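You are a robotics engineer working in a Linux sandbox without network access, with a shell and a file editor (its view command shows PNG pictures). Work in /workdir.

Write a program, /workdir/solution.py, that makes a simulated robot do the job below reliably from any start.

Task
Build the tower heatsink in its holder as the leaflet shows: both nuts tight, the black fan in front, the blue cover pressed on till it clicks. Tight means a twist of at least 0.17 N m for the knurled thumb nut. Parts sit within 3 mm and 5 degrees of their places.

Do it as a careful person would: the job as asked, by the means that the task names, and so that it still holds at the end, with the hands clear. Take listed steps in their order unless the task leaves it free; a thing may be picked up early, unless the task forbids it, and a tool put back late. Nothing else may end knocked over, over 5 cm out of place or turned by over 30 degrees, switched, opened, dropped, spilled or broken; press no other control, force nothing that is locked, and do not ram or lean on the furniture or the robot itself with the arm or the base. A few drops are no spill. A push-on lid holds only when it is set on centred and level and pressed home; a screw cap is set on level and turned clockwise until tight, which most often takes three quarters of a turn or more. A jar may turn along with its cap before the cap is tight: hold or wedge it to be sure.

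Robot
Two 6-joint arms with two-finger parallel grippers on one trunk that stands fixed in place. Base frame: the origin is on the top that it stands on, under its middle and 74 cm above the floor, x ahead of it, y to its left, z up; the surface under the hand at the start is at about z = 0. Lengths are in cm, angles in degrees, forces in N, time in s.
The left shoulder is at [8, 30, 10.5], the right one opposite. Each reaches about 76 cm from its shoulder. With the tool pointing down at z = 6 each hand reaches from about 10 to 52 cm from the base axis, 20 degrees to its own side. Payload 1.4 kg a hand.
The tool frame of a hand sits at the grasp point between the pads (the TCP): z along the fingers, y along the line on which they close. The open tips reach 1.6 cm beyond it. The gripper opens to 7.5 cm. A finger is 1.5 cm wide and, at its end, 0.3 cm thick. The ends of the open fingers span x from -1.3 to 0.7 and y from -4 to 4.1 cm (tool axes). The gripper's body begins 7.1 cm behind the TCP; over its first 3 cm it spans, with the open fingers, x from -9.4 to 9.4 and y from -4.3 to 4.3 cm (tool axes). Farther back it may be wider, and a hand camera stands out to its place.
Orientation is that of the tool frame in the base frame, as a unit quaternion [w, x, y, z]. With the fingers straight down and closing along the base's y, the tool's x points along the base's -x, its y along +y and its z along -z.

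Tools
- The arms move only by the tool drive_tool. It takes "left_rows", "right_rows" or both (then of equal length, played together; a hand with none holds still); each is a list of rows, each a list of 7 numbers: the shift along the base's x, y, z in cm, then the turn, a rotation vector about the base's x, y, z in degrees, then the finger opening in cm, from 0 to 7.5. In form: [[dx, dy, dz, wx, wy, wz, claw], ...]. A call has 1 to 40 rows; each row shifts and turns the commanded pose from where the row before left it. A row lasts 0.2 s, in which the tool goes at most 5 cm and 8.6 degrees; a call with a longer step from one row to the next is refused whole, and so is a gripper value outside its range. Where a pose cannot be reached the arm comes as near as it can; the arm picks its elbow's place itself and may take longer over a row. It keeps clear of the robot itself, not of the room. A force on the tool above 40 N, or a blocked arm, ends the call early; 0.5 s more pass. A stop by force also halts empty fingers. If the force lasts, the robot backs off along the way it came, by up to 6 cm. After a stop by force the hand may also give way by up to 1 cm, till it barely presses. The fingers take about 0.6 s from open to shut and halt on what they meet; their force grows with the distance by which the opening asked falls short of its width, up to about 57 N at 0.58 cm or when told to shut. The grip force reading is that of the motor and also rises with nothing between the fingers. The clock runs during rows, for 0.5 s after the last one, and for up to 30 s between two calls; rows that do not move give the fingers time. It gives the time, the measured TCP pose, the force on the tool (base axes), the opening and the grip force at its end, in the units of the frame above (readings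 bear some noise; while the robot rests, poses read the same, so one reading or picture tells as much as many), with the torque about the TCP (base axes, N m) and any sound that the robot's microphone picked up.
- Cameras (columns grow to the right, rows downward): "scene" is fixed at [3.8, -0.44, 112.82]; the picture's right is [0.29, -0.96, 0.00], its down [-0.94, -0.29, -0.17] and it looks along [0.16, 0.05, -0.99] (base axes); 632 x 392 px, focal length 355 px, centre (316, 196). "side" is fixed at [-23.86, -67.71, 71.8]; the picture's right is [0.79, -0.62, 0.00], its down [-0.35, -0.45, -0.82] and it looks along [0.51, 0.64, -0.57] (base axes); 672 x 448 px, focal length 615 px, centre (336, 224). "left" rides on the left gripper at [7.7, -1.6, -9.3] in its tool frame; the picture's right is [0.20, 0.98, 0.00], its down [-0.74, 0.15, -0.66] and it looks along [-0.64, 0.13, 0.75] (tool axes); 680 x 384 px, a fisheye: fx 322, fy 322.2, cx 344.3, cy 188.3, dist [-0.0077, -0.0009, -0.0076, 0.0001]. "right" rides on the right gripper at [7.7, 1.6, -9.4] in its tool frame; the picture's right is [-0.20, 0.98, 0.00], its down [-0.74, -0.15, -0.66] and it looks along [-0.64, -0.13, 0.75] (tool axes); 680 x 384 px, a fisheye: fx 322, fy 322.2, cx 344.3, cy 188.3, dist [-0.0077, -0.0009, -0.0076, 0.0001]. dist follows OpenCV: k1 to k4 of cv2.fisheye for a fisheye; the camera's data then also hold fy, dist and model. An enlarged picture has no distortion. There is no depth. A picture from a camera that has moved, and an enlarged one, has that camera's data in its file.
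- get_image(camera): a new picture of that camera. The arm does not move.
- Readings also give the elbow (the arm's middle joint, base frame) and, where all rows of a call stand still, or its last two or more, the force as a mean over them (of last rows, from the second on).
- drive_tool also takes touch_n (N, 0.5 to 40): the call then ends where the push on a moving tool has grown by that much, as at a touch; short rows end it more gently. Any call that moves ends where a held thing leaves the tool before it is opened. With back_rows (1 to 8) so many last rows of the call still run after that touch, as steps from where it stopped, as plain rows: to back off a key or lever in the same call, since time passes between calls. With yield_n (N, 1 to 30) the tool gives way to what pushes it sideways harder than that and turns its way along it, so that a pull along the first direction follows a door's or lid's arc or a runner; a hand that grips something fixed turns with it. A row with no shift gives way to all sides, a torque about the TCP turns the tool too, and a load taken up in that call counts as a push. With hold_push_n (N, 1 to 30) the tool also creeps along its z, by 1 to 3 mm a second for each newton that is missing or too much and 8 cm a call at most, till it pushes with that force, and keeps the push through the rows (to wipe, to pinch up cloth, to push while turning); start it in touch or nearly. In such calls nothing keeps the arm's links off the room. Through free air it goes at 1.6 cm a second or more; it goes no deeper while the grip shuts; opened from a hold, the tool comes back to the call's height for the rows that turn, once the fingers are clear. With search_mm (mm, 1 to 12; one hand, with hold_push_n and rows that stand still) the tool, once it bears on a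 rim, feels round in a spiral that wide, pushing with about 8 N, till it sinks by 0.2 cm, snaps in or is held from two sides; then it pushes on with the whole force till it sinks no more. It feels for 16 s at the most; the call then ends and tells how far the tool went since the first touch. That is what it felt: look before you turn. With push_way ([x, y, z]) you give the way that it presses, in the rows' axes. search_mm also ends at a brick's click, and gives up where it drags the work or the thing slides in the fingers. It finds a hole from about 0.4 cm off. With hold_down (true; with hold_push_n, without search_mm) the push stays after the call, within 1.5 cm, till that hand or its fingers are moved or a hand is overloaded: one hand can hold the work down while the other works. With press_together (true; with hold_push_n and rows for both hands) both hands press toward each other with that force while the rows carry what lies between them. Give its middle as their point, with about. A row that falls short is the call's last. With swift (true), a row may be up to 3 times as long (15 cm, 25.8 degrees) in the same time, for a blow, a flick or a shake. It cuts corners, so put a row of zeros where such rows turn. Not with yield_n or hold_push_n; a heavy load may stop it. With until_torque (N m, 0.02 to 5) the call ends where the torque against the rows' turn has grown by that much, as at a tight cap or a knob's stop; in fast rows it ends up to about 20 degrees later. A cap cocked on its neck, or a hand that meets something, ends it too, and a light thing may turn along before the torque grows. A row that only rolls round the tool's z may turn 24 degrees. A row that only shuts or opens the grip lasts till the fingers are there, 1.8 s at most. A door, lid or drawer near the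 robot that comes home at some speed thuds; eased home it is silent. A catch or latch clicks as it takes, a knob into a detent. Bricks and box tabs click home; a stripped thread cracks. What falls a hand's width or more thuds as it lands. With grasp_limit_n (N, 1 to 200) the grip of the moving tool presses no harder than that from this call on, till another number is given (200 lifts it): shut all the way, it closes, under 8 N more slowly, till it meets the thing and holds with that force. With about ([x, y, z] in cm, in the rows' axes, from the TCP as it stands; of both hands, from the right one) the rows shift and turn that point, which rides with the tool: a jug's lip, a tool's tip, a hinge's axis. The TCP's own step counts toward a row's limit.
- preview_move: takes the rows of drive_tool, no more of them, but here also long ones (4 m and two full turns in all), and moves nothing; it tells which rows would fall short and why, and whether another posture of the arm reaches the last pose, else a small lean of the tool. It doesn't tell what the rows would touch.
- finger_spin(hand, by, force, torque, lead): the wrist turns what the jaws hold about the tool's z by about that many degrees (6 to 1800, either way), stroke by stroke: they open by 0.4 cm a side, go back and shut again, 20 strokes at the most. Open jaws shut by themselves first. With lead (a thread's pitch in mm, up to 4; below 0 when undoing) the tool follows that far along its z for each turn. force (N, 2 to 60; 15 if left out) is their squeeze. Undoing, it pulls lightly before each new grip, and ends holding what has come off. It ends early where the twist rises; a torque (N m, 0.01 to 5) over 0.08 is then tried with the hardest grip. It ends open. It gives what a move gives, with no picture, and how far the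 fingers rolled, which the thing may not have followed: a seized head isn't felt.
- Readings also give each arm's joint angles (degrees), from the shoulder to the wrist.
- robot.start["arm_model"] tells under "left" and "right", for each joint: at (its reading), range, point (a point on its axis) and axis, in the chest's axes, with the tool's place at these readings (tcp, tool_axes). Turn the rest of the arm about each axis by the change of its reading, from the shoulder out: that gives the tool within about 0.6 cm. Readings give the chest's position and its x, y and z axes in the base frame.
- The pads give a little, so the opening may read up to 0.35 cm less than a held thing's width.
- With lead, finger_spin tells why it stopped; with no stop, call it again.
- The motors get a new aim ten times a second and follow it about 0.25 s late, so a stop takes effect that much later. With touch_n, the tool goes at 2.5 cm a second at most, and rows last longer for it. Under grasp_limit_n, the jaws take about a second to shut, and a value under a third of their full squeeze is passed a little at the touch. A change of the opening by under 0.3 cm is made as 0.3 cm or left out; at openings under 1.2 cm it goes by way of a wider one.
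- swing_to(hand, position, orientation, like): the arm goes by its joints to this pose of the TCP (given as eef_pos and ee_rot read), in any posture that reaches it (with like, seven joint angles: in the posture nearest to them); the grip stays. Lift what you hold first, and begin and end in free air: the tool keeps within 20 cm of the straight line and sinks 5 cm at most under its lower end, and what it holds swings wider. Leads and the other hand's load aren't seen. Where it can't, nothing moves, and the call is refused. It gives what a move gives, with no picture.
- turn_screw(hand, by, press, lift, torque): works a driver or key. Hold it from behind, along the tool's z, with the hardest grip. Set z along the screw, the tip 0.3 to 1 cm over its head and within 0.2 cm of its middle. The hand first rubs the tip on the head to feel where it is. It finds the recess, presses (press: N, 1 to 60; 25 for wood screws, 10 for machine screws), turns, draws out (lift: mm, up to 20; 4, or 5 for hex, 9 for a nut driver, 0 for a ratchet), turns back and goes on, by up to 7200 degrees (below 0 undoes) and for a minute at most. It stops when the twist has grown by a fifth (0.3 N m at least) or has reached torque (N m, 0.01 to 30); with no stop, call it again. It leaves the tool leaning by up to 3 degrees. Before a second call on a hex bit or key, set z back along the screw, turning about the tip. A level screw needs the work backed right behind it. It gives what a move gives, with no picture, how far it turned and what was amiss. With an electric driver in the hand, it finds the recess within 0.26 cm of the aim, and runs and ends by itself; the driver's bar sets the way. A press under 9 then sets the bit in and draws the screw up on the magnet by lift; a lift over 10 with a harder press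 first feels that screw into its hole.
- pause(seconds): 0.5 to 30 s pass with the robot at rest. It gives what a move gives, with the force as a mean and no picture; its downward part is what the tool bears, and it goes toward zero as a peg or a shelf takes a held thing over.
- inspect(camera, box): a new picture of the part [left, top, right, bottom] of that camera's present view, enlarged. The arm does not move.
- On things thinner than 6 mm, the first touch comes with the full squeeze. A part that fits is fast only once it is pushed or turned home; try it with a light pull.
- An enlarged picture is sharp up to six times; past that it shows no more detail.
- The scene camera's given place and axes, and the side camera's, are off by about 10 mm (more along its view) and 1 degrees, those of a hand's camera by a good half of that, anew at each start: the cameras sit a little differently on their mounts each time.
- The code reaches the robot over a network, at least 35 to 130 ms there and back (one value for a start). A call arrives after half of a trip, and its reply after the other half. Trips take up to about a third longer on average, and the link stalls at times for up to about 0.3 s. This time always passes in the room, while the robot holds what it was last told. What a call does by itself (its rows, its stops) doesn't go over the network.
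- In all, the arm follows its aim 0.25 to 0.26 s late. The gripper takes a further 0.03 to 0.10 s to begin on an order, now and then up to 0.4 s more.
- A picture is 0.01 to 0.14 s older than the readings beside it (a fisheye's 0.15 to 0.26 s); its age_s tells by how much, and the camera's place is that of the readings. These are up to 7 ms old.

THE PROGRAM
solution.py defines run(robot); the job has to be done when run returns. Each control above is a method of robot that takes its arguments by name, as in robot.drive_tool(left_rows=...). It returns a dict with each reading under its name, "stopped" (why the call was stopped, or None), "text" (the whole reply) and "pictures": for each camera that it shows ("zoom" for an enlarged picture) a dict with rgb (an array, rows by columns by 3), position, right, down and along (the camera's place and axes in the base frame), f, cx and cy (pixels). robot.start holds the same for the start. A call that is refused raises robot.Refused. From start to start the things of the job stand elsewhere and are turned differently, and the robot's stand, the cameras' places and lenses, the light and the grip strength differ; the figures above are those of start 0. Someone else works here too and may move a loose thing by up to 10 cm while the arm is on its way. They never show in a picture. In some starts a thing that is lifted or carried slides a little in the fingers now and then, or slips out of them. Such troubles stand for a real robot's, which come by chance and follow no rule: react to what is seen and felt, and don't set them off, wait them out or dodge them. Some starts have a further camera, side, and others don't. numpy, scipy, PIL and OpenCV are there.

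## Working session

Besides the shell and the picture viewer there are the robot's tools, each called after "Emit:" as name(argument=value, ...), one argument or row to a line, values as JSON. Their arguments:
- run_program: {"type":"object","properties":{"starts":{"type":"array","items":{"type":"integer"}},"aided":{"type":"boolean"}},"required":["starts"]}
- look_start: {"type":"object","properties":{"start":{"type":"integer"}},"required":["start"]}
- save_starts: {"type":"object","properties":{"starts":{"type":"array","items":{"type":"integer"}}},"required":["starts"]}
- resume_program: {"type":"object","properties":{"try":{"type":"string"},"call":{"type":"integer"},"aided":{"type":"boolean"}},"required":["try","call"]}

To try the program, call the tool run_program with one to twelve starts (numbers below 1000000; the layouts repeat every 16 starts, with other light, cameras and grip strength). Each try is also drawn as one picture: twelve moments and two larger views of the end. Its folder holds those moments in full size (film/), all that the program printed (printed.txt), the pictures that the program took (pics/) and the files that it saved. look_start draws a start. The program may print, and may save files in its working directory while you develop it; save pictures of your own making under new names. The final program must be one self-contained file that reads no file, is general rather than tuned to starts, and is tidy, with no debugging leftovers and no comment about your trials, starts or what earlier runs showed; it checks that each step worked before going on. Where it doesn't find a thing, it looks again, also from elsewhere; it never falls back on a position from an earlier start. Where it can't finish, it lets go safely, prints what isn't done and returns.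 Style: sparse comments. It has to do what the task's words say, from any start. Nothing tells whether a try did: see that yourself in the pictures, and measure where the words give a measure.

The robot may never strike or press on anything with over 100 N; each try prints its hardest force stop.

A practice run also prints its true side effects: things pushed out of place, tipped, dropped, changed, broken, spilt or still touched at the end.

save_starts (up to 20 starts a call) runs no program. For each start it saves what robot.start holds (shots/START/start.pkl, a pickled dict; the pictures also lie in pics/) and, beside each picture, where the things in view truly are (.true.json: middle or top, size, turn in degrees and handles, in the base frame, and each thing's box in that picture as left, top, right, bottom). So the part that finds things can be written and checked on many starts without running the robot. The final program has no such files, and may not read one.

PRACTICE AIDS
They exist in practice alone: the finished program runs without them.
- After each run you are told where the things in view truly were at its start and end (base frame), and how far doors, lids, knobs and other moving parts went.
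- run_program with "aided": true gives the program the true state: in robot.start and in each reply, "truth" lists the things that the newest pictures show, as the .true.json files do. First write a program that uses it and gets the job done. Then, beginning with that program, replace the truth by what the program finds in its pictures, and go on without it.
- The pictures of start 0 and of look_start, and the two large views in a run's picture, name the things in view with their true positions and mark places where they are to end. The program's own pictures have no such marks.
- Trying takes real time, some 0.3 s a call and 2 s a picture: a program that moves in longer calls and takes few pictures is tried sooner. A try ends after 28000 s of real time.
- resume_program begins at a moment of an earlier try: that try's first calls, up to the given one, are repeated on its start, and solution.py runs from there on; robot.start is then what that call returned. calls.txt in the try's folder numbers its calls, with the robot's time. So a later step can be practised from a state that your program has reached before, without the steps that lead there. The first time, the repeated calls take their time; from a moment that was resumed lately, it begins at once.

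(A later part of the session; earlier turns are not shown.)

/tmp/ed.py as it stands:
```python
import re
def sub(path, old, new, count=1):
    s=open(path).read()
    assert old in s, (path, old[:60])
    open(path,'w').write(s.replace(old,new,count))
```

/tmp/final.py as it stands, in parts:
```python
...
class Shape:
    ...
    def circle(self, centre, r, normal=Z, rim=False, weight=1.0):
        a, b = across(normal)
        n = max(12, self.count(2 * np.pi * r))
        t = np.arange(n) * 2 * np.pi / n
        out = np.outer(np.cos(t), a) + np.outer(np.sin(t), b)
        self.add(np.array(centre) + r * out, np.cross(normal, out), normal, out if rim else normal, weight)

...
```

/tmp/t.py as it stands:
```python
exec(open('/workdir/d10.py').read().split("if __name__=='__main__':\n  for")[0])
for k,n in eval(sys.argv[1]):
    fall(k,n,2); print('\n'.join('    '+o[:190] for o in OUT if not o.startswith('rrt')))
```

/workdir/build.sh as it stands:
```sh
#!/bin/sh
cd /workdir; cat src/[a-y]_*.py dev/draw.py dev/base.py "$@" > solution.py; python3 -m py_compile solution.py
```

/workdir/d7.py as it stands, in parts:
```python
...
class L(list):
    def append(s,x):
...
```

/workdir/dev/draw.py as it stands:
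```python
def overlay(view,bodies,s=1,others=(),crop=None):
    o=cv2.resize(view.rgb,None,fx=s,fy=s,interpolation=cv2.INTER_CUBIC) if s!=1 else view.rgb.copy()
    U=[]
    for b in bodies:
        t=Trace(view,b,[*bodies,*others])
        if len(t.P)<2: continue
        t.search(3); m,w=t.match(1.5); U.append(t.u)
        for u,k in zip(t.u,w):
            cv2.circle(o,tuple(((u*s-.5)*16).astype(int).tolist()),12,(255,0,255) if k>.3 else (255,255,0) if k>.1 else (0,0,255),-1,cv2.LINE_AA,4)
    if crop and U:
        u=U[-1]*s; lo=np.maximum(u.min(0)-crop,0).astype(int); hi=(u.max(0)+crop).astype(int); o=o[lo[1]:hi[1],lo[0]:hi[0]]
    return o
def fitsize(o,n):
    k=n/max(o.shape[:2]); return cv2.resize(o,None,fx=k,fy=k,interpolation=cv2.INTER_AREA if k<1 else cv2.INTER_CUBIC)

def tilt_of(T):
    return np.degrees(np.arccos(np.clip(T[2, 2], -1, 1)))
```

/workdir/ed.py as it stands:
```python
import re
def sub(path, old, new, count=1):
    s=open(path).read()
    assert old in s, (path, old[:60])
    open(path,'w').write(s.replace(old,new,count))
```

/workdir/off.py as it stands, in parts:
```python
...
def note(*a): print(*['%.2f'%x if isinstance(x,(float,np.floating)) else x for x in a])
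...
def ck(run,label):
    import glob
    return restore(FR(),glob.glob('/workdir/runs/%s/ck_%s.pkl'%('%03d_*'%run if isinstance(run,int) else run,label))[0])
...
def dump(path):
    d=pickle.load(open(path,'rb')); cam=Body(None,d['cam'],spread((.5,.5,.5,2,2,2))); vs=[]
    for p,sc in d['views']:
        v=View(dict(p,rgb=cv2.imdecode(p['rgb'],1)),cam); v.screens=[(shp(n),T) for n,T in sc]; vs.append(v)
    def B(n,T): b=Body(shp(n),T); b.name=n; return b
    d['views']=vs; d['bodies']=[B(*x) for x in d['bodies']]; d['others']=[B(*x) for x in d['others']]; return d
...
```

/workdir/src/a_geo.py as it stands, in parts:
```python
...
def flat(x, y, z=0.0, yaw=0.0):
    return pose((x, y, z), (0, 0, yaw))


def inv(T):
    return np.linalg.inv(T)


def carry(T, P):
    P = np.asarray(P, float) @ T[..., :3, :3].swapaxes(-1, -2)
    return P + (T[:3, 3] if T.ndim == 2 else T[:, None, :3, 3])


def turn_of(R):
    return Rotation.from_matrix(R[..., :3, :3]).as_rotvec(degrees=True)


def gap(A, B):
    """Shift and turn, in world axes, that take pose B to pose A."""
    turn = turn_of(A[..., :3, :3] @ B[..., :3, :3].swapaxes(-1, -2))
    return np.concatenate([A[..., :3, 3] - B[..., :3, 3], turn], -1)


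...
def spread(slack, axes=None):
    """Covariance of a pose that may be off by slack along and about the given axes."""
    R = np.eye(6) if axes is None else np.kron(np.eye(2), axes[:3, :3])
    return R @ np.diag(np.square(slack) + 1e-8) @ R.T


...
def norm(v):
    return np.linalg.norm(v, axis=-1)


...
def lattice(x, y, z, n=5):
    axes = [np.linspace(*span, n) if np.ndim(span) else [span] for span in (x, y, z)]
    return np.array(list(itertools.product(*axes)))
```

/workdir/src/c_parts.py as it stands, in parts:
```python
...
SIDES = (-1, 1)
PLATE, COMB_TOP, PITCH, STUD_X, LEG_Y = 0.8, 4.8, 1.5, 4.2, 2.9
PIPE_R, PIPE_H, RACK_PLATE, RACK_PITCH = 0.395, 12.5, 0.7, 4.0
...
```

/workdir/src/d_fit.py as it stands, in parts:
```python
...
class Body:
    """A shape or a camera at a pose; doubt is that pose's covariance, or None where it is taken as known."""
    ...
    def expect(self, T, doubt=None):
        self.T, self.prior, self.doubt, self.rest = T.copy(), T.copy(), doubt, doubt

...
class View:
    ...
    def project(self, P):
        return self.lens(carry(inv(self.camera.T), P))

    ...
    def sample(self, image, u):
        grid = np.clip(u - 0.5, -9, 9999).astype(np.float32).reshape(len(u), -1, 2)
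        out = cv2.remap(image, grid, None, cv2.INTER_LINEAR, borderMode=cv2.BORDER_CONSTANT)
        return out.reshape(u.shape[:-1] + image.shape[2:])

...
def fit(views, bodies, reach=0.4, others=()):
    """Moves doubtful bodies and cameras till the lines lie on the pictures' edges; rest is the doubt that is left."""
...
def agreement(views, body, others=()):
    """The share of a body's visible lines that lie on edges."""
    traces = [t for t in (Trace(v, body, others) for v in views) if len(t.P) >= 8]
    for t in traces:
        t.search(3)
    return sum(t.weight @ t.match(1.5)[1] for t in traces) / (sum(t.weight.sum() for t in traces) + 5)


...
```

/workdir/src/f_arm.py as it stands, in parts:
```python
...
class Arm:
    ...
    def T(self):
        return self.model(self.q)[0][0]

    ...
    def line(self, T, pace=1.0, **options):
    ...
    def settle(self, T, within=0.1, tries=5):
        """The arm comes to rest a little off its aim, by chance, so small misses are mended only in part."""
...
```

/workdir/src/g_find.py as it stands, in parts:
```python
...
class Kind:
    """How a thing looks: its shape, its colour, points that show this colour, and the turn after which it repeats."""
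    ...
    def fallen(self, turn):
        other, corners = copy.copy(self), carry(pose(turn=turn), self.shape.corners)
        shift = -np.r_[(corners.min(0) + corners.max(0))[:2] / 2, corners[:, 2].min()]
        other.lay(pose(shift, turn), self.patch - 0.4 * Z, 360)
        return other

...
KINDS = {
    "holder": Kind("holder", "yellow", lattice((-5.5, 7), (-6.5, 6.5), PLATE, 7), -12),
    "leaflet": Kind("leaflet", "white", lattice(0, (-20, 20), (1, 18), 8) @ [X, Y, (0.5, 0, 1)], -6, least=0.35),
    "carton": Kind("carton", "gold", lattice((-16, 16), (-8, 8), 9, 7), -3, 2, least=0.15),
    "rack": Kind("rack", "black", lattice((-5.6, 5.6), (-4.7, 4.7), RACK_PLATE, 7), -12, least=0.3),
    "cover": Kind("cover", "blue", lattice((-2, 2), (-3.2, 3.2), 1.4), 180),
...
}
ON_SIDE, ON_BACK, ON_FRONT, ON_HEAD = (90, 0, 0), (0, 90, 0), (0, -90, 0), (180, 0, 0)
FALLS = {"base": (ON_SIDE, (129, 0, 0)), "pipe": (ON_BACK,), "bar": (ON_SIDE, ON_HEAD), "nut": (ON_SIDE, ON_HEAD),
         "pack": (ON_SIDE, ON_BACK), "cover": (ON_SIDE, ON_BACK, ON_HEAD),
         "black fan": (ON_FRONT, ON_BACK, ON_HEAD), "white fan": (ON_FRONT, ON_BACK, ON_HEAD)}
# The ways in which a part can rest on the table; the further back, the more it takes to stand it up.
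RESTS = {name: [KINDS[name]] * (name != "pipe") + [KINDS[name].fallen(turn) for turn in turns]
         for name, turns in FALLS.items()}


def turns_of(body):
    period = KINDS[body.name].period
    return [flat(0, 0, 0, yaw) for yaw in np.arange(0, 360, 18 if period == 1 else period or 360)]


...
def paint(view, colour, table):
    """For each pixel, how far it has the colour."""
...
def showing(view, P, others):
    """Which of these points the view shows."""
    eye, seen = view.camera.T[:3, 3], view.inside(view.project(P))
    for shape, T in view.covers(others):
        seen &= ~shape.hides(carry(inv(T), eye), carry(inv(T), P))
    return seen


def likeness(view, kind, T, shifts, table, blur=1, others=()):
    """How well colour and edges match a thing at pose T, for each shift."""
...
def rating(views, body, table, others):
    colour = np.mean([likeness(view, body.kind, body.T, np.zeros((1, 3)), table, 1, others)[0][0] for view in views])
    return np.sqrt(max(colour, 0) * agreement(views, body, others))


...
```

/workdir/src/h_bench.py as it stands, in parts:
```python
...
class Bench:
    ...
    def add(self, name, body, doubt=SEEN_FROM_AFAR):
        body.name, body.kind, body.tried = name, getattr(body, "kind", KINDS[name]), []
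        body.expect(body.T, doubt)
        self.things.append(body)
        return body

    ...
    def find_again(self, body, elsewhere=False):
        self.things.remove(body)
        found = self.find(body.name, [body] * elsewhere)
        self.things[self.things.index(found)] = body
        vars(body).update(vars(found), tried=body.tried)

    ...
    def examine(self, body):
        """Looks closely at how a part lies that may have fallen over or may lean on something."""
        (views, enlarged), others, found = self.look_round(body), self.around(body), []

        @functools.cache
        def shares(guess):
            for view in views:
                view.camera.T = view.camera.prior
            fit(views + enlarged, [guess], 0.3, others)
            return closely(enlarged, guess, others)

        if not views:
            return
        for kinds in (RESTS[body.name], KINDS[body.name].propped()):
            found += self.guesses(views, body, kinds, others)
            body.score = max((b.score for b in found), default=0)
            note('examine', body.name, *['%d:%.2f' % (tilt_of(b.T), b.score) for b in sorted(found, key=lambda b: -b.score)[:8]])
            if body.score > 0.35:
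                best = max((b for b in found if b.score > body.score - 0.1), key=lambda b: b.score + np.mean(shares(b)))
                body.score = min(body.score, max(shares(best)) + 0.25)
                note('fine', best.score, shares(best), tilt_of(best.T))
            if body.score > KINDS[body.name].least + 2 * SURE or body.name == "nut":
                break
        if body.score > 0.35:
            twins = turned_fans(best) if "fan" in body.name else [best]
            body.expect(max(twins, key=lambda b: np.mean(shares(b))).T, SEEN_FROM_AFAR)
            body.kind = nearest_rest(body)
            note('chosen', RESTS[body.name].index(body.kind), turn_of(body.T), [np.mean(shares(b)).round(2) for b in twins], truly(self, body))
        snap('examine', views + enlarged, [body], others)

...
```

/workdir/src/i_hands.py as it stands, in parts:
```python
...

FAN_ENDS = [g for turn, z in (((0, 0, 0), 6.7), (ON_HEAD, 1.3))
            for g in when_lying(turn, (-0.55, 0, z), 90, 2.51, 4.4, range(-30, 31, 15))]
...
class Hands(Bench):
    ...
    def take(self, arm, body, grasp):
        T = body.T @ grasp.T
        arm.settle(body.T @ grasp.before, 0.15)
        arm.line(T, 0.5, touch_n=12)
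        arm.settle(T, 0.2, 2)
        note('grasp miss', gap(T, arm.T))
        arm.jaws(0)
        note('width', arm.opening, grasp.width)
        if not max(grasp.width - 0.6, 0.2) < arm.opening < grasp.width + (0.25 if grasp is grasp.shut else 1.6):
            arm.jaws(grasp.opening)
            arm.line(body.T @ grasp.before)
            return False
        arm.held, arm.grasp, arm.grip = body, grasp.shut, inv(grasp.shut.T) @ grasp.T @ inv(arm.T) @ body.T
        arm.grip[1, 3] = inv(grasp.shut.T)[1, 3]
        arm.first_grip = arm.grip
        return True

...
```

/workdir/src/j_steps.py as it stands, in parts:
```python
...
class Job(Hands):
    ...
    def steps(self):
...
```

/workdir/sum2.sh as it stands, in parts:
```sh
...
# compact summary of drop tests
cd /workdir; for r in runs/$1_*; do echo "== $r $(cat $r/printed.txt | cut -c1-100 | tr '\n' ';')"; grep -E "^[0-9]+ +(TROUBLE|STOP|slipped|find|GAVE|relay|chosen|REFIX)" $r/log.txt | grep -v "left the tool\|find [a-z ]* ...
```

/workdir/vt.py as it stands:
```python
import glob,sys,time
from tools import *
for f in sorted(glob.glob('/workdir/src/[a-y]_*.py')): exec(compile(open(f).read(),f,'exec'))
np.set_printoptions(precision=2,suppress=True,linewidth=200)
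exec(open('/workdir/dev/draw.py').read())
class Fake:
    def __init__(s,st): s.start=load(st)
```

```bash
cd /workdir && grep -A4 -E "^360 " runs/057_start1/moves.txt | cut -c1-230; echo; grep -A4 -E "^322 " runs/059_start1/moves.txt | cut -c1-230; echo; grep -B22 -A8 -E "^458 " runs/067_start12/moves.txt | cut -c1-200
```

```text
360 drive t698 r n9 d[-0.01  0.03 -3.5  -0.    0.   -0.  ] c4.40 {'touch_n': 12} -> p[ 47.14 -20.6    7.69] F[ 0.33 -0.84  5.94] M[ 0.    0.   -0.02] o4.42 g0 stopped in row 9 (right hand): the force on the tool changed by as much
361 drive t699 r n3 d[ 0.15 -0.42 -0.67 -1.72 -0.18  0.22] c4.40  -> p[ 47.19 -20.99   7.37] F[-0.27  0.01  0.56] M[ 0.03  0.05 -0.05] o4.42 g1  
362 drive t700 r n3 d[ 0.06 -0.02 -0.21 -0.2   0.02  0.06] c4.40  -> p[ 47.25 -20.96   7.12] F[-0.98  0.16 -0.03] M[0.01 0.02 0.  ] o4.42 g0  
# grasp miss [ 0.04 -0.06 -0.1  -0.32 -0.1  -0.02]
363 drive t701 r n2 d[0. 0. 0. 0. 0. 0.] c0.00  -> p[ 47.23 -20.95   7.1 ] F[ 0.73 -0.37  2.42] M[-0.16  0.01 -0.01] o3.33 g56  

322 drive t655 r n10 d[-0.02  0.02 -3.5  -0.    0.   -0.  ] c4.40 {'touch_n': 12} -> p[ 47.02 -20.74   8.04] F[-1.4  0.7  0.6] M[ 0.02 -0.01  0.02] o4.44 g0 stopped in row 9 (right hand): the force on the tool changed by as much a
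323 drive t657 r n4 d[ 0.24 -0.43 -1.02 -1.72 -0.47  0.26] c4.40  -> p[ 47.32 -21.25   7.24] F[-0.43 -0.06  0.88] M[-0.01  0.01 -0.02] o4.44 g0  
# grasp miss [-0.06  0.08 -0.22  0.27  0.05 -0.07]
324 drive t658 r n2 d[0. 0. 0. 0. 0. 0.] c0.00  -> p[ 47.3  -21.22   7.2 ] F[ 0.44 -0.23  2.76] M[-0.18 -0.02 -0.01] o3.38 g56  
# width 3.38 2.51

443 drive t773 r n2 d[0. 0. 0. 0. 0. 0.] c0.00  -> p[ 45.43 -24.6    8.68] F[ 1.57 -0.56  3.12] M[-0.05  0.11 -0.01] o2.43 g50  
# width 2.43 2.51
# will drop black fan 20
444 drive t775 r n7 d[-0.03 -0.    3.5  -0.   -0.   -0.  ] c0.00  -> p[ 45.51 -24.71  11.97] F[-0.3   0.47 -1.67] M[0.07 0.   0.01] o2.43 g50  
# grip black fan 0.49 [-0.08  0.    0.1   0.3   0.19 -0.29] 0.52 [-0.    0.01 -0.    0.91  0.18 -0.14]
# CHECKPOINT held13 t=775 real=870 cpu=122 rss=306
# goal 1.26
# rrt 1 2.20
446 drive t780 r n17 d[-13.35  14.09  12.83   0.68   1.22   3.07] c3.13  -> p[ 32.02 -10.62  24.91] F[0.47 0.13 0.9 ] M[0.04 0.02 0.04] o3.13 g0  ['thud']
# TROUBLE test drop black fan
447 drive t782 r n4 d[0. 0. 0. 0. 0. 0.] c0.00  -> p[ 32.09 -10.62  24.87] F[-0.81 -0.51 -0.97] M[ 0.01  0.02 -0.01] o0.00 g36  
# TROUBLE the black fan slipped out of the fingers
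448 drive t783 r n2 d[0. 0. 0. 0. 0. 0.] c4.40  -> p[ 32.11 -10.63  24.79] F[ 0.07 -0.03 -0.25] M[0.01 0.02 0.01] o4.37 g0  
449 drive t785 r n7 d[-0.03 -0.05  3.39  0.    0.21 -0.09] c4.40  -> p[ 32.13 -10.73  28.31] F[-1.48 -0.52 -1.58] M[0.03 0.02 0.  ] o4.37 g0  
# slipped at [33.6  -9.27 15.83]
# seated black fan 0.00 0.00 [0. 0. 0. 0. 0. 0.] TRUE [3.3 0.  8.9] yaw 90.0 tilt 0 | mine [-3.34 -0.    8.93] -90.0 0.0
# seated black fan 0.00 0.00 [0. 0. 0. 0. 0. 0.] TRUE [3.3 0.  8.9] yaw 90.0 tilt 0 | mine [-3.34 -0.    8.93] -90.0 0.0
# goal 3.00
454 drive t788 r n5 d[-0.3  -6.85 -7.14 -0.71 -0.15  0.15] c4.40  -> p[ 31.67 -17.67  21.07] F[ 1.22 -0.21  0.37] M[-0.03 -0.02 -0.03] o4.37 g0  
# seated black fan 0.21 0.21 [ 0.12 -0.09  0.04  0.67 -0.79  0.8 ] TRUE [3.3 0.  8.9] yaw 90.0 tilt 0 | mine [-3.28 -0.14  8.96] -89.2 1.0
# goal 2.01
457 drive t792 r n5 d[ 0.82  7.   -3.96  0.5   0.48  0.34] c4.40  -> p[ 32.51 -10.5   17.25] F[0.71 0.28 0.9 ] M[-0.01  0.01  0.02] o4.37 g0  
458 drive t794 r n10 d[ 0.01  0.04 -3.5   0.    0.    0.  ] c4.40 {'touch_n': 12} -> p[ 32.47 -10.37  15.18] F[-2.  -1.  -0.5] M[ 0.04  0.   -0.03] o4.37 g0 stopped in row 8 (right hand): the force on
459 drive t795 r n4 d[ 0.12 -0.11 -1.51 -0.81 -0.   -0.16] c4.40  -> p[ 32.58 -10.26  14.6 ] F[-4.41 -7.04 19.66] M[-0.05 -0.35 -0.16] o4.32 g0  
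460 drive t796 r n3 d[ 0.01 -0.19 -0.84 -1.05  0.14 -0.08] c4.40  -> p[ 32.49 -10.29  14.26] F[ -6.44 -10.31  28.78] M[-0.08 -0.6  -0.23] o4.30 g0  
461 drive t797 r n3 d[ 0.09 -0.17 -0.53 -1.06 -0.05  0.  ] c4.40  -> p[ 32.53 -10.11  14.97] F[ -7.65 -14.01  36.92] M[-0.06 -0.28 -0.15] o4.33 g0 stopped in row 3 (right hand): the force on the tool 
# grasp miss [ 0.06 -0.4  -1.27 -2.33  0.78 -0.18]
462 drive t799 r n2 d[0. 0. 0. 0. 0. 0.] c0.00  -> p[33.6  -9.84 15.06] F[-0.4  -3.27  9.66] M[-0.04 -0.06 -0.05] o0.00 g38  
# width 0.00 2.51
463 drive t800 r n2 d[0. 0. 0. 0. 0. 0.] c4.40  -> p[32.24 -9.71 15.02] F[-2.18 -3.01 10.56] M[ 0.01 -0.22 -0.09] o4.39 g0  
464 drive t802 r n5 d[ 0.05 -0.41  2.19 -2.28  0.86 -0.24] c4.40  -> p[ 32.51 -10.54  16.42] F[-1.3  -0.27 -1.02] M[-0.04  0.01  0.  ] o4.42 g0  
```

```bash
cd /workdir && rm -rf old/src_067 && cp -r src old/src_067 && python3 - <<'E'
exec(open('/workdir/ed.py').read())
sub('src/i_hands.py','''        arm.line(T, 0.5, touch_n=12)
        arm.settle(T, 0.2, 2)
''','''        if all(arm.line(T, 0.5, touch_n=12) for _ in range(2)) and norm(gap(T, arm.T)[:3]) > 0.7:
            note('TROUBLE blocked', gap(T, arm.T))
            arm.line(body.T @ grasp.before)
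            return False
        arm.settle(T, 0.2, 2)
''')
sub('src/g_find.py','''ON_SIDE, ON_BACK, ON_FRONT, ON_HEAD = (90, 0, 0), (0, 90, 0), (0, -90, 0), (180, 0, 0)
FALLS = {"base": (ON_SIDE, (129, 0, 0)), "pipe": (ON_BACK,), "bar": (ON_SIDE, ON_HEAD), "nut": (ON_SIDE, ON_HEAD),
         "pack": (ON_SIDE, ON_BACK), "cover": (ON_SIDE, ON_BACK, ON_HEAD),
''','''ON_FOOT, ON_SIDE, ON_BACK, ON_FRONT, ON_HEAD = (0, 0, 0), (90, 0, 0), (0, 90, 0), (0, -90, 0), (180, 0, 0)
FALLS = {"base": (ON_SIDE, (129, 0, 0)), "pipe": (ON_BACK, ON_FOOT), "bar": (ON_SIDE, ON_HEAD),
         "nut": (ON_SIDE, ON_HEAD), "pack": (ON_SIDE, ON_BACK), "cover": (ON_SIDE, ON_BACK, ON_HEAD),
''')
sub('src/g_find.py','18 if period == 1 else period or 360)]','18 if period == 1 else period or 180)]')
sub('src/i_hands.py','for turn, z in (((0, 0, 0), 6.7), (ON_HEAD, 1.3))','for turn, z in ((ON_FOOT, 6.7), (ON_HEAD, 1.3))')
E
./build.sh dev/t.py; OMP_NUM_THREADS=1 python3 ex.py 067_start3/0180 067_start3/0173 | cut -c1-200; cat dev/r.py; cat off.py | head -60
```

```text
067_start3/0180 22s score 0.39 moved [  2.4   0.5  -0.3   1.   -1.2 168. ]
   examine pipe 0:0.39 89:0.23 89:0.19 77:0.18 0:0.15 0:0.15 0:0.15 0:0.15
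   fine 0.39 [0.72 0.63] 1.05
   examine pipe 1:0.39 49:0.24 89:0.23 49:0.23 90:0.22 90:0.22 90:0.21 49:0.20
   fine 0.39 [0.72 0.63] 1.05
   chosen 1 [  0.98  -1.2  167.95] [0.68] 
067_start3/0173 23s score 0.45 moved [ 1.5 -0.2 -0.1 -1.  -5.3 -1.2]
   examine pipe 1:0.28 0:0.17 0:0.17 0:0.17 0:0.17 0:0.16 0:0.16 0:0.15
   examine pipe 89:0.45 72:0.43 85:0.42 89:0.42 90:0.38 45:0.38 45:0.38 89:0.35
   fine 0.42 [0.48 0.2 ] 88.78
   chosen 0 [ 77.3   53.22 -56.75] [0.34] 
exec(open('/workdir/dev/drop.py').read().split('def run')[0].split('Arm.drive=drive; Hands.take=take')[1])
def run(robot):
    j=restore(robot,'/workdir/runs/%s/ck_%s.pkl'%CK)
    for a in j.arms: a.take_in(robot.start); a.aim=a.q; a.claw=a.opening
    GO(j)
    for arm in j.arms[::-1]: j.clear_away(arm)
exec(open("/workdir/vt.py").read())
import os
os.makedirs('/tmp/off',exist_ok=True); _d=os.getcwd(); os.chdir('/tmp/off'); exec(open('/workdir/dev/base.py').read()); os.chdir(_d)
class FR:
    start=None; Refused=Exception
def note(*a): print(*['%.2f'%x if isinstance(x,(float,np.floating)) else x for x in a])
G=builtins.G; G['note']=note
def ck(run,label):
    import glob
    return restore(FR(),glob.glob('/workdir/runs/%s/ck_%s.pkl'%('%03d_*'%run if isinstance(run,int) else run,label))[0])
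def why(a,q,opening=None):
    P,r=a.balls(np.atleast_2d(q),opening); out=[]
    for b in a.obstacles():
        d=b.shape.distance(carry(inv(b.T),P[0]),r+3)-r
        if d.min()<3: out.append((getattr(b,'name','wall'),round(d.min(),2),int(d.argmin())-len(r),P[0][d.argmin()],r[d.argmin()]))
    return out
def shp(n): return SHAPES[n] if isinstance(n,str) else make_fingers(n)
def dump(path):
    d=pickle.load(open(path,'rb')); cam=Body(None,d['cam'],spread((.5,.5,.5,2,2,2))); vs=[]
    for p,sc in d['views']:
        v=View(dict(p,rgb=cv2.imdecode(p['rgb'],1)),cam); v.screens=[(shp(n),T) for n,T in sc]; vs.append(v)
    def B(n,T): b=Body(shp(n),T); b.name=n; return b
    d['views']=vs; d['bodies']=[B(*x) for x in d['bodies']]; d['others']=[B(*x) for x in d['others']]; return d
def pfit(make,p,free,cases,reach=(6,4,3,2.5,2.5),sig=.3):
    """cases: (views, body, others, mover); make(p)->Shape"""
    p=dict(p); p0=dict(p)
    for r in reach:
        S=make(p); D={k:make({**p,k:p[k]+.004}) for k in free}
        H=np.eye(len(free))/sig**2; g=np.array([(p0[k]-p[k])/sig**2 for k in free]); sc=[]
        for views,body,others,mover in cases:
            body.shape=S; fit(views,[body],r*.02,others); sc.append(agreement(views,body,others))
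            Js=[];ws=[];ms=[]
            for v in views:
                t=Trace(v,body,others)
                if len(t.P)<8: continue
                t.search(r); m,w=t.match(r*.5); sl=t.slopes(); eye=carry(inv(body.T),v.camera.T[:3,3]); cols=[]
                for k in free:
                    P=D[k].edges(eye)[0]
                    if len(P)!=len(S.edges(eye)[0]): print('count',k); cols.append(0*m); continue
                    d=(P[t.index]-t.P)/.004; d[norm(d)>5]=0; cols.append((sl*(d@body.T[:3,:3].T)).sum(1))
                Js.append(np.c_[np.array(cols).T,sl,np.radians(np.cross(t.world-body.T[:3,3],sl))]); ws.append(w*t.weight/r**2); ms.append(m)
            if not Js: continue
            J,w,m=np.vstack(Js),np.concatenate(ws),np.concatenate(ms); A=(J.T*w)@J; b=J.T@(w*m); n=len(free)
            K=A[:n,n:]@np.linalg.inv(A[n:,n:]+np.linalg.inv(spread((.5,.5,.5,2,2,2)))); H+=A[:n,:n]-K@A[n:,:n]; g+=b[:n]-K@b[n:]
        for k,s in zip(free,np.linalg.solve(H,g)): p[k]+=float(s)
    print('agree',np.round(sc,2)); print({k:'%.3f+-%.3f'%(p[k],s) for k,s in zip(free,np.sqrt(np.diag(np.linalg.inv(H))))}); return p
def replay_overview(j,run,n):
    import json
    from PIL import Image
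    def pic(n):
        f=glob.glob('/workdir/runs/%s/pics/%03d_*.png'%(run,n))[0]; d=json.load(open(f[:-3]+'json')); d['rgb']=np.array(Image.open(f).convert('RGB')); return d
    it=iter(range(n,n+9))
    class Rb:
        def get_image(s,**k): return dict(pictures=dict(scene=pic(next(it))))
        def inspect(s,**k): return dict(pictures=dict(zoom=pic(next(it))))
    j.robot=Rb(); return j.overview()
```

```bash
cd /workdir && python3 - <<'E'
exec(open('/workdir/ed.py').read())
sub('src/h_bench.py','''                body.score = min(body.score, max(shares(best)) + 0.25)
''','''                body.score = np.clip(body.score, min(shares(best)), max(shares(best)) + 0.25)
''')
E
cat > /tmp/g.py <<'E'
CK=('067_start3','held4')
def GO(j):
    arm=j.left; body=arm.held; arm.held=None
    body.expect(flat(34.45,0.8,10.5)); j.add('pipe',body); j.find_again(body)
    note('found',body.T[:3,3],turn_of(body.T),RESTS['pipe'].index(body.kind))
    for _,step in list(j.steps())[4:6]: step()
E
./build.sh dev/r.py /tmp/g.py; grep -n "^15[0-3]" runs/067_start3/calls.txt | cut -c1-150; grep -h "fine" runs/067*/log.txt runs/066*/log.txt | sed 's/np.float64//g' | python3 -c "
import sys,re
for l in sys.stdin:
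    v=[float(x) for x in re.findall(r'\((0?[0-9.]+)\)',l)]; s=float(l.split()[2])
    if v and min(v)>s: print(s,[round(x,2) for x in v],end='; ')"
```

```text
150:150 267.1 s drive_tool
151:151 268.5 s drive_tool
152:152 270.3 s drive_tool
153:153 270.4 s get_image
0.44 [0.58, 0.59]; 0.83 [0.9, 0.87]; 0.88 [0.92, 0.91]; 0.69 [0.72, 0.71]; 0.69 [0.72, 0.71]; 0.63 [0.77, 0.63]; 0.63 [0.77, 0.63]; 0.59 [0.64, 0.64]; 0.59 [0.64, 0.64]; 0.63 [0.67, 0.68]; 0.63 [0.67, 0.68]; 0.79 [0.85, 0.82]; 0.74 [0.79, 0.74]; 0.66 [0.71, 0.66]; 0.66 [0.71, 0.66]; 0.58 [0.76, 0.66]; 0.58 [0.76, 0.66]; 0.56 [0.77, 0.66]; 0.56 [0.77, 0.66]; 0.56 [0.71, 0.64]; 0.56 [0.71, 0.64]; 0.56 [0.75, 0.66]; 0.56 [0.75, 0.66]; 0.27 [0.39, 0.32]; 0.3 [0.34, 0.32]; 0.56 [0.76, 0.65]; 0.56 [0.76, 0.65]; 0.72 [0.83, 0.83]; 0.65 [0.8, 0.8]; 0.65 [0.8, 0.8]; 
```

Emit:
resume_program(
  try="067_start3",
  call=152,
  aided=true,
)

```text
start 3: the program ran to its end; ended at 1011 s after 270 calls; force stops 0; side effects: none; picture: runs/068_start3/film.png
truly, at the start (base frame, cm): copper base block middle [28.2, 19.4, 1.6], turned 58.0 degrees; looped heat pipe middle [40.6, 18.5, 7.0], turned -90.0 degrees; looped heat pipe middle [44.4, 18.5, 7.0], turned -90.0 degrees; looped heat pipe middle [48.4, 18.5, 7.0], turned -90.0 degrees; clamp bar middle [60.1, 26.3, 0.9], turned -110.0 degrees; fin pack middle [18.6, -14.3, 1.0], turned 95.0 degrees; fin pack middle [23.1, -40.1, 1.0], turned -98.0 degrees; fin pack middle [16.2, -1.3, 1.0], turned -49.0 degrees; fin pack middle [36.5, -43.7, 1.0], turned -40.0 degrees; slide-on fan middle [35.1, -26.2, 4.2], turned -116.0 degrees; slide-on fan middle [44.8, -31.8, 4.2], turned -128.0 degrees; knurled thumb nut middle [25.6,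 -1.1, 0.7], turned -63.0 degrees; knurled thumb nut middle [33.5, 6.2, 0.7], turned -114.0 degrees; top cover middle [45.5, 1.7, 0.7], turned -105.0 degrees; carton middle [48.0, 43.5, 4.5], turned 0.0 degrees; tower heatsink leaflet middle [62.2, -10.5, 13.3], turned -91.0 degrees
truly, at the end (base frame, cm): copper base block middle [37.0, -10.5, 2.4], turned -90.0 degrees; looped heat pipe middle [38.6, -10.5, 7.6], turned -90.0 degrees; looped heat pipe middle [37.0, -10.5, 7.6], turned -90.0 degrees; looped heat pipe middle [35.5, -10.5, 7.6], turned -90.0 degrees; clamp bar middle [37.1, -10.5, 3.1], turned -90.0 degrees; fin pack middle [18.6, -14.3, 1.0], turned 95.0 degrees; fin pack middle [23.1, -40.1, 1.0], turned -98.0 degrees; fin pack middle [16.2, -1.3, 1.0], turned -49.0 degrees; fin pack middle [36.5, -43.7, 1.0], turned -40.0 degrees; slide-on fan middle [35.1, -26.2, 4.2], turned -116.0 degrees; slide-on fan middle [44.8, -31.8, 4.2], turned -128.0 degrees; knurled thumb nut middle [25.6, -1.1, 0.7], turned -63.0 degrees; knurled thumb nut middle [33.5, 6.2, 0.7], turned -114.0 degrees; top cover middle [45.5, 1.7, 0.7], turned -105.0 degrees; carton middle [48.0, -59.5, 4.5], turned 0.0 degrees
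```

```bash
cd /workdir && cut -c1-170 runs/068_start3/log.txt | sed 's/np.float64//g' | grep -v "goal\|fix\|feed\|align" | head -70
```

```text
156 find pipe
164 find pipe (0.0, array([28.5, -9.7]))
170 examine pipe 13:0.21 0:0.19 0:0.19 6:0.18 0:0.10 0:0.10 0:0.10 0:0.10
170 examine pipe 90:0.53 89:0.49 90:0.47 88:0.42 74:0.38 89:0.37 89:0.36 89:0.35
170 fine 0.49 [(0.39805533284026984), (0.2881436664492222)] 91.13
170 chosen 0 [ 79.34  52.83 -50.76] [(0.34)] TRUE [0.  0.  7.6] yaw -90.0 tilt 0 | mine [-4.52  1.63  1.27] 24.6 91.1
170 find pipe (0.0, array([36.3,  4.1]))
177 examine pipe 0:0.30 90:0.23 90:0.22 86:0.21 81:0.17 90:0.14 90:0.14 0:0.14
177 examine pipe 0:0.30 90:0.23 98:0.23 90:0.22 90:0.22 91:0.22 89:0.21 49:0.21
177 find pipe (0.0, array([36.3,  4.1]))
183 examine pipe 90:0.22 90:0.22 87:0.21 90:0.19 90:0.14 0:0.14 90:0.13 0:0.11
183 examine pipe 90:0.22 90:0.22 93:0.22 47:0.21 89:0.21 49:0.21 49:0.21 87:0.21
186 find pipe
188 find pipe
190 find pipe
192 find pipe
195 find pipe
197 find pipe
199 find pipe
201 find pipe ((0.5773705662959161), array([40.28,  0.18]))
207 examine pipe 89:0.33 87:0.28 8:0.24 89:0.23 0:0.22 0:0.22 0:0.22 0:0.22
207 examine pipe 89:0.33 87:0.28 89:0.26 8:0.24 89:0.23 23:0.23 23:0.23 49:0.22
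207 find pipe ((0.5568727371156916), array([41.85,  6.24]))
213 examine pipe 87:0.30 90:0.29 90:0.28 96:0.27 0:0.27 0:0.27 90:0.24 0:0.23
213 examine pipe 87:0.30 90:0.29 90:0.28 96:0.27 0:0.27 0:0.27 90:0.24 0:0.23
213 find pipe
215 find pipe
215 found [32.3  -2.19  1.39] [ 79.34  52.83 -50.76] 0
215 TROUBLE no hand can take pipe False
222 find pipe
230 find pipe (0.0, array([28.5, -9.7]))
236 examine pipe 0:0.20 0:0.20 9:0.19 19:0.16 0:0.11 0:0.11 0:0.10 0:0.10
236 examine pipe 90:0.52 89:0.49 90:0.46 89:0.42 81:0.40 74:0.38 89:0.35 89:0.35
236 fine 0.49 [(0.41697209096641), (0.2665698434780267)] 90.68
236 chosen 0 [ 79.06  52.61 -51.54] [(0.34)] TRUE [0.  0.  7.6] yaw -90.0 tilt 0 | mine [-4.54  1.66  1.3 ] 23.8 90.7
236 find pipe (0.0, array([36.3,  4.1]))
243 examine pipe 0:0.30 0:0.30 0:0.26 0:0.26 83:0.21 90:0.21 89:0.20 90:0.12
243 examine pipe 0:0.30 0:0.30 0:0.26 0:0.26 54:0.23 90:0.22 92:0.22 90:0.22
243 find pipe (0.0, array([36.3,  4.1]))
249 examine pipe 90:0.22 90:0.21 0:0.20 0:0.20 89:0.20 87:0.19 0:0.15 90:0.14
249 examine pipe 49:0.23 90:0.22 47:0.21 90:0.21 83:0.20 45:0.20 0:0.20 0:0.20
252 find pipe
254 find pipe
256 find pipe
258 find pipe
261 find pipe
263 find pipe
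265 find pipe
267 find pipe
269 find pipe
269 TROUBLE no hand can take pipe False
276 find pipe
284 find pipe (0.0, array([28.5, -9.7]))
290 examine pipe 14:0.28 0:0.19 0:0.19 14:0.18 0:0.11 0:0.11 0:0.10 0:0.10
290 examine pipe 90:0.47 88:0.45 80:0.42 74:0.38 74:0.38 89:0.36 74:0.35 89:0.35
290 fine 0.42 [(0.30976880774099214), (0.24201780008352095)] 86.36
290 chosen 0 [ 77.09  48.54 -56.24] [(0.28)] TRUE [0.  0.  7.6] yaw -90.0 tilt 0 | mine [-4.49  1.66  1.25] 19.6 86.4
290 find pipe (0.0, array([36.3,  4.1]))
297 examine pipe 0:0.35 0:0.35 0:0.35 0:0.35 0:0.29 0:0.29 90:0.22 90:0.20
297 fine 0.35 [(0.7216011163323401), (0.6526442206122528)] 0.00
297 examine pipe 0:0.35 0:0.35 0:0.35 0:0.35 0:0.29 0:0.29 47:0.24 89:0.23
297 fine 0.35 [(0.7216011163323401), (0.6526442206122528)] 0.00
297 chosen 1 [ -0.    -0.   168.86] [(0.69)] TRUE [ 1.6 14.8  6.2] yaw -101.0 tilt 0 | mine [ 1.56 14.76  6.27] 79.3 0.0
297 find pipe
300 study pipe 0.82 0.82 [ 0.08 -0.08 -0.    0.    0.    2.25]
303 study pipe 0.74 0.74 [-0.11 -0.16 -0.    0.    0.    1.4 ]
306 grasp miss [ 0.02 -0.06 -0.06  0.07 -0.15  0.02]
307 width 6.51 6.59
309 grip pipe 0.67 [-0.05  0.07  0.13 -0.76 -0.22  0.21] 0.68 [-0.06  0.06  0.15 -1.05 -0.28 -0.08]
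309 CHECKPOINT held4 t=766 real=730 cpu=308 rss=363
```

```bash
cd /workdir && ./build.sh dev/t.py && cat > /tmp/p.py <<'E'
exec(open('/workdir/off.py').read())
j=ck('067_start3','step00')
d=dump('/workdir/runs/068_start3/dbg/0297_examine.pkl'); vs=d['views']; b=d['bodies'][0]; c0=vs[0].camera
c1=Body(None,c0.T@inv(vs[0].told)@vs[1].told,spread((.3,.3,.3,.7,.7,.7))); vs[1].camera=vs[3].camera=c1; c0.doubt=None
fit(vs,[b],0.3,d['others']); k=RESTS['pipe'][1]; ims=[]
for v in vs:
    col=paint(v,'copper',j.table); print(agreement([v],b,d['others']),v.sample(col,v.project(carry(b.T,k.patch))).mean(),v.sample(col,v.project(carry(b.T,k.ring))).mean(),likeness(v,k,b.T,np.zeros((1,3)),j.table,1,d['others']),showing(v,carry(b.T,k.patch),d['others']).mean())
    if len(ims)<2:
        im=v.rgb.copy(); im[col>.5]=(255,0,255)
        for u in v.project(carry(b.T,k.patch)): cv2.circle(im,tuple(u.astype(int)),1,(255,255,0),-1)
        ims.append(im)
cv2.imwrite('v/a.png',np.hstack(ims)[...,::-1])
E
python3 /tmp/p.py
```

```text
0.6594944067135672 0.0 0.04769086 (array([0.], dtype=float32), array([0.85])) 1.0
0.2334168663445131 0.076822914 0.14568087 (array([-0.02], dtype=float32), array([0.38])) 1.0
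0.6733899569112596 0.07926432 0.04959454 (array([0.08], dtype=float32), array([0.79])) 1.0
0.14623488188366682 0.0 0.1712631 (array([-0.15], dtype=float32), array([0.24])) 1.0
```

View /workdir/v/a.png

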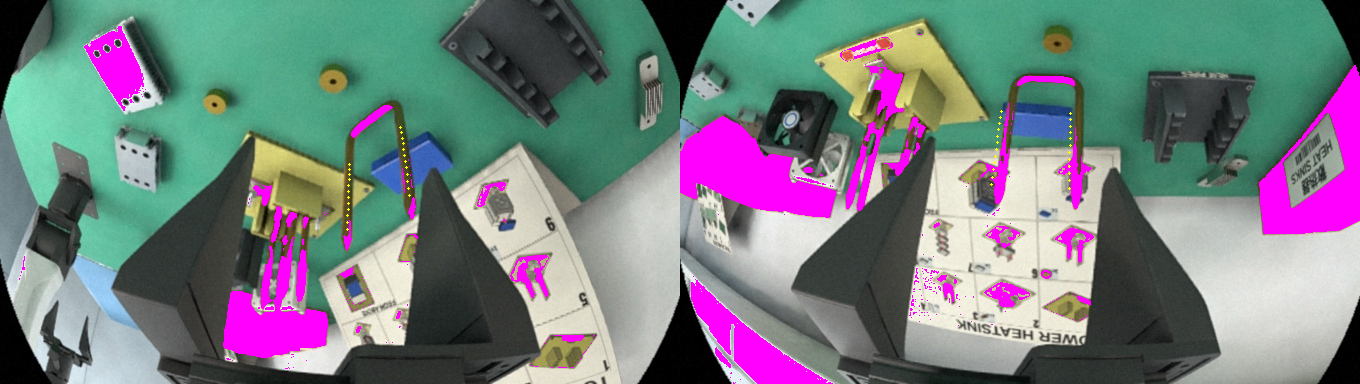

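```bash
cd /workdir && cat > /tmp/p.py <<'E'
exec(open('/workdir/off.py').read())
old=KINDS['pipe']
new=Kind("pipe","copper",np.vstack([lattice(0,LEG_Y*side,(4.5,11.5),6) for side in SIDES]+[lattice(0,(-1.9,1.9),2*PIPE_R,10)]),0,0)
print(old.patch.shape,new.patch.shape)
for r in sorted(glob.glob('runs/06[247]_*'))[:18]:
    j=ck(r.split('/')[1],'step00'); out=[]
    for f in sorted(glob.glob(r+'/dbg/0[01]*_study.pkl')):
        d=dump(f); b=d['bodies'][0]
        if b.name!='pipe': continue
        s=[]
        for k in (old,new):
            b.kind=k; s.append(rating(d['views'],b,j.table,d['others']))
        out.append('%.2f>%.2f'%tuple(s))
    print(r[5:],*out[:8])
E
OMP_NUM_THREADS=1 python3 /tmp/p.py; grep -n "def lattice" -A6 src/a_geo.py
```

```text
(24, 3) (22, 3)
062_start54 0.65>0.69 0.57>0.58 0.72>0.74 0.73>0.73 0.83>0.83 0.84>0.84
062_start55 0.73>0.74 0.78>0.76 0.71>0.76 0.60>0.66 0.76>0.70 0.88>0.87
062_start56 0.56>0.65 0.61>0.57 0.64>0.72 0.75>0.76 0.67>0.76 0.83>0.82
062_start57 0.48>0.55 0.81>0.80 0.67>0.71 0.78>0.76 0.87>0.82 0.88>0.86
062_start58 0.72>0.72 0.75>0.73 0.78>0.79 0.83>0.82 0.88>0.85 0.90>0.90
062_start59 0.75>0.76 0.77>0.77 0.71>0.76 0.79>0.79 0.88>0.88 0.88>0.88
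064_start60
064_start61 0.70>0.71 0.74>0.74 0.77>0.78 0.78>0.78 0.81>0.81 0.81>0.81
064_start62 0.52>0.60 0.72>0.72 0.67>0.71 0.71>0.73 0.83>0.83 0.82>0.80
064_start63 0.73>0.73 0.71>0.76 0.67>0.71 0.74>0.75 0.81>0.82 0.86>0.85
064_start64 0.52>0.39 0.73>0.72 0.67>0.71 0.74>0.75 0.73>0.78 0.75>0.75
064_start65 0.68>0.69 0.76>0.75 0.69>0.73 0.74>0.73 0.85>0.86 0.85>0.85
067_start10 0.67>0.69 0.70>0.69 0.66>0.73 0.74>0.77 0.81>0.83 0.84>0.84
067_start12 0.65>0.67 0.72>0.72 0.63>0.68 0.76>0.76 0.82>0.82 0.83>0.82
067_start14 0.76>0.77 0.74>0.74 0.70>0.76 0.76>0.77 0.85>0.85 0.86>0.86
067_start3 0.66>0.70 0.79>0.79 0.80>0.80 0.80>0.81 0.84>0.84 0.86>0.84
067_start5 0.70>0.74 0.79>0.76 0.74>0.76 0.81>0.80 0.80>0.83 0.86>0.86
067_start8 0.69>0.72 0.77>0.76 0.76>0.78 0.79>0.79 0.87>0.87 0.87>0.87
111:def lattice(x, y, z, n=5):
112-    axes = [np.linspace(*span, n) if np.ndim(span) else [span] for span in (x, y, z)]
113-    return np.array(list(itertools.product(*axes)))
114-
115-
```

```bash
cd /workdir && python3 - <<'E'
exec(open('/workdir/ed.py').read())
sub('src/g_find.py','''FALLS = {"base": (ON_SIDE, (129, 0, 0)), "pipe": (ON_BACK, ON_FOOT), "bar": (ON_SIDE, ON_HEAD),
         "nut": (ON_SIDE, ON_HEAD), "pack": (ON_SIDE, ON_BACK), "cover": (ON_SIDE, ON_BACK, ON_HEAD),
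''','''FALLS = {"base": (ON_SIDE, (129, 0, 0)), "bar": (ON_SIDE, ON_HEAD), "nut": (ON_SIDE, ON_HEAD),
         "pack": (ON_SIDE, ON_BACK), "cover": (ON_SIDE, ON_BACK, ON_HEAD),
''')
sub('src/g_find.py','''RESTS = {name: [KINDS[name]] * (name != "pipe") + [KINDS[name].fallen(turn) for turn in turns]
         for name, turns in FALLS.items()}
''','''RESTS = {name: [KINDS[name], *map(KINDS[name].fallen, turns)] for name, turns in FALLS.items()}
# Out of its rack a pipe lies flat or stands on its bend. Upright legs mirror the table, but the bend shows copper.
STRAY_PIPE = Kind("pipe", "copper", np.vstack([KINDS["pipe"].patch, lattice(0, (-1.9, 1.9), 2 * PIPE_R, 20)]), 180, 0)
RESTS["pipe"] = [STRAY_PIPE.fallen(ON_BACK), STRAY_PIPE]
''')
E
./build.sh dev/t.py; OMP_NUM_THREADS=1 python3 ex.py 068_start3/0177 068_start3/0183 068_start3/0170 068_start3/0243 | cut -c1-200; grep -l "examine pipe" runs/*/log.txt;  grep -h "chosen" runs/057_start[19]/log.txt | head
```

```text
068_start3/0177 22s score 0.63 moved [  2.4   0.5  -0.3   0.4  -0.6 168. ]
   examine pipe 0:0.36 0:0.30 89:0.18 89:0.16 0:0.12 80:0.11 90:0.10 89:0.00
   fine 0.36 [0.72 0.63] 0.50
   examine pipe 0:0.36 0:0.30 89:0.21 49:0.21 90:0.20 89:0.20 89:0.20 89:0.20
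   fine 0.36 [0.72 0.63] 0.50
   chosen 1 [  0.39  -0.63 168.05] [0.68] 
068_start3/0183 5s score 0.72 moved [  2.3   0.7   0.   -0.   -0.  169.2]
   examine pipe 0:0.57 0:0.49 89:0.17 89:0.17 77:0.13 0:0.10 90:0.06 89:0.00
   fine 0.57 [0.72 0.74] 0.00
   chosen 1 [ -0.    -0.   169.23] [0.73] 
068_start3/0170 20s score 0.56 moved [ 3.3 -0.8 -0.3 -1.1  1.5 -2.8]
   examine pipe 0:0.41 0:0.26 0:0.19 1:0.17 89:0.00 90:0.00 89:0.00 89:0.00
   fine 0.41 [0.24 0.22] 0.00
   examine pipe 89:0.56 90:0.50 86:0.46 0:0.41 45:0.40 89:0.39 45:0.39 89:0.39
   fine 0.50 [0.54 0.16] 90.00
   chosen 0 [ 79.46  51.58 -54.35] [0.35] 
068_start3/0243 21s score 0.63 moved [  2.3   0.7   0.   -0.    0.  169.3]
   examine pipe 0:0.59 0:0.34 90:0.20 89:0.17 82:0.12 0:0.10 90:0.03 89:0.00
   fine 0.59 [0.73 0.63] 0.00
   examine pipe 0:0.59 0:0.34 90:0.22 49:0.22 49:0.21 89:0.21 90:0.21 90:0.20
   fine 0.59 [0.73 0.63] 0.00
   chosen 1 [ -0.     0.   169.31] [0.68] 
runs/056_start2/log.txt
runs/057_start1/log.txt
runs/057_start9/log.txt
runs/067_start3/log.txt
runs/068_start3/log.txt
```

```bash
cd /workdir && for r in 056_start2 057_start1 057_start9; do grep "examine pipe" runs/$r/log.txt | cut -c1-100 | head -3 | sed "s/^/$r /"; done; A=$(for r in 056_start2 057_start1 057_start9; do grep "examine pipe" runs/$r/log.txt | head -2 | awk -v r=$r '{printf "%s/%04d\n",r,$1}'; done | uniq); ls runs/057_start1/dbg/*examine.pkl | head -3; OMP_NUM_THREADS=1 python3 ex.py $A 2>&1 | cut -c1-200 | tail -40
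```

```text
056_start2 171 examine pipe
056_start2 183 examine pipe 0:0.70 0:0.70 0:0.66 0:0.65 0:0.51 0:0.50 0:0.49 0:0.04
057_start1 190 examine pipe 0:0.74 0:0.51 0:0.42 0:0.39 0:0.34 0:0.33 0:0.25 0:0.11
057_start1 211 examine pipe 0:0.78 0:0.72 0:0.71 0:0.69 0:0.66 0:0.65 0:0.61 0:0.02
057_start9 98 examine pipe 0:0.70 0:0.70 0:0.58 0:0.52 0:0.50 0:0.45 0:0.42 0:0.08
runs/057_start1/dbg/0190_examine.pkl
runs/057_start1/dbg/0211_examine.pkl
runs/057_start1/dbg/0281_examine.pkl
multiprocessing.pool.RemoteTraceback: 
"""
Traceback (most recent call last):
  File "/workdir/ex.py", line 6, in one
    c1=Body(None,c0.T@inv(vs[0].told)@vs[1].told,spread((.3,.3,.3,.7,.7,.7))); vs[1].camera=vs[3].camera=c1; c0.doubt=None
                                                                                            ~~^^^
IndexError: list index out of range
"""

The above exception was the direct cause of the following exception:

Traceback (most recent call last):
  File "/workdir/ex.py", line 16, in <module>
    for r in p.imap(one,sys.argv[1:]): print(r,flush=True)
             ~~~~~~^^^^^^^^^^^^^^^^^^
IndexError: list index out of range
```

```bash
cd /workdir && cat dev/drop.py
```

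```text
DROP=dict(left=None,done=set(),rng=None,names=None)
_drive=Arm.drive; _take=Hands.take
def take(s,arm,body,grasp):
    ok=_take(s,arm,body,grasp); DROP['left']=None
    if ok and getattr(s,'drops',{}).get(id(body),0)<REPEAT.get(body.name,1) and (body.name not in REPEAT or grasp in BUILDING[body.name]) and DROP['rng'].random()<DROP['names'].get(body.name,0):
        DROP['job']=s
        DROP['left']=int(DROP['rng'].uniform(5,42)); note('will drop',body.name,DROP['left'])
    return ok
def drive(s,steps,claws=None,**o):
    import inspect
    k=DROP['left']
    if not s.held or k is None: return _drive(s,steps,claws,**o)
    if any(f.function in('align','lower','watch','hook','feed','let_go') for f in inspect.stack()[1:9]): DROP['left']=None; return _drive(s,steps,claws,**o)
    if k>=len(steps): DROP['left']-=len(steps); return _drive(s,steps,claws,**o)
    DROP['left']=None; DROP['done'].add(id(s.held)); d=vars(DROP['job']).setdefault('drops',{}); d[id(s.held)]=d.get(id(s.held),0)+1; s.held.tried=[]
    w=min(s.opening+.7,7.5); st=np.vstack([steps[:k+1],np.zeros((3,6))]); _drive(s,st,np.r_[np.zeros(k),[w]*4])
    note('TROUBLE test drop',s.held.name); _drive(s,np.zeros((4,6)),0); s.aim=s.q
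    raise Trouble('test drop: still held')
Arm.drive=drive; Hands.take=take
def set_nut(s,arm,T):
    x,(low,high)=(inv(s.holder.T)@T)[0,3],arm.grasp.span
    start=lambda:s.over("bar",x,THREAD_START,high-4)
    s.put(arm,start,STUD_TOP-THREAD_START,s.region((x-1.5,x+1.5),(-1.5,1.5),(3,5.5))); s.lower(arm,start(),beyond=.1)
_seated=Hands.seated
def seated(s,arm,body,T): return _seated(s,arm,body,raised(T,.45) if body.name=='nut' else T)
Job.set_nut=set_nut; Hands.seated=seated
def run(robot):
    SPY[0]=robot=Spy(robot); DROP['rng']=np.random.default_rng(int(robot.start['pictures']['scene']['rgb'].sum())+SEED); DROP['names']=NAMES
    j=Job(robot); steps=list(j.steps()); packs=0
    for k,(name,step) in enumerate(steps):
        if 'packs' in name:
            z=COMB_TOP+packs*PACK_H; step=lambda:j.install("pack",j.right,j.set_pack,j.place(0,z),HOVER-z)
        elif k>7 and packs<4 or k==len(steps)-1: break
        try: step(); packs+='packs' in name
        except (Lost,Trouble,robot.Refused) as reason:
            print('FAILED',name,reason); note('GAVE UP',name,reason)
            if k<6: break
            for arm in j.arms[::-1]: j.clear_away(arm)
            if 'nut' in name or 'pack' in name:
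                for b in j.named('nut' if 'nut' in name else 'pack'):
                    if b.tried or id(b) in DROP['done']: b.name='leaflet'
        keep(j,'step%02d'%k)
SEED=3
NAMES={'black fan':1,'white fan':1}
REPEAT={'black fan':3,'white fan':3}
```

```bash
cd /workdir && sed -e "s/^NAMES=.*/NAMES={'pipe':0.6}/" -e "s/^REPEAT=.*/REPEAT={}/" -e "s/        if 'packs' in name:/        if k>4: break\n        if 'packs' in name:/" -e "s/uniform(5,42)/uniform(7,30)/" dev/drop.py > dev/dropp.py && ./build.sh dev/dropp.py && tail -22 solution.py | head -8
```

```text
def seated(s,arm,body,T): return _seated(s,arm,body,raised(T,.45) if body.name=='nut' else T)
Job.set_nut=set_nut; Hands.seated=seated
def run(robot):
    SPY[0]=robot=Spy(robot); DROP['rng']=np.random.default_rng(int(robot.start['pictures']['scene']['rgb'].sum())+SEED); DROP['names']=NAMES
    j=Job(robot); steps=list(j.steps()); packs=0
    for k,(name,step) in enumerate(steps):
        if k>4: break
        if 'packs' in name:
```

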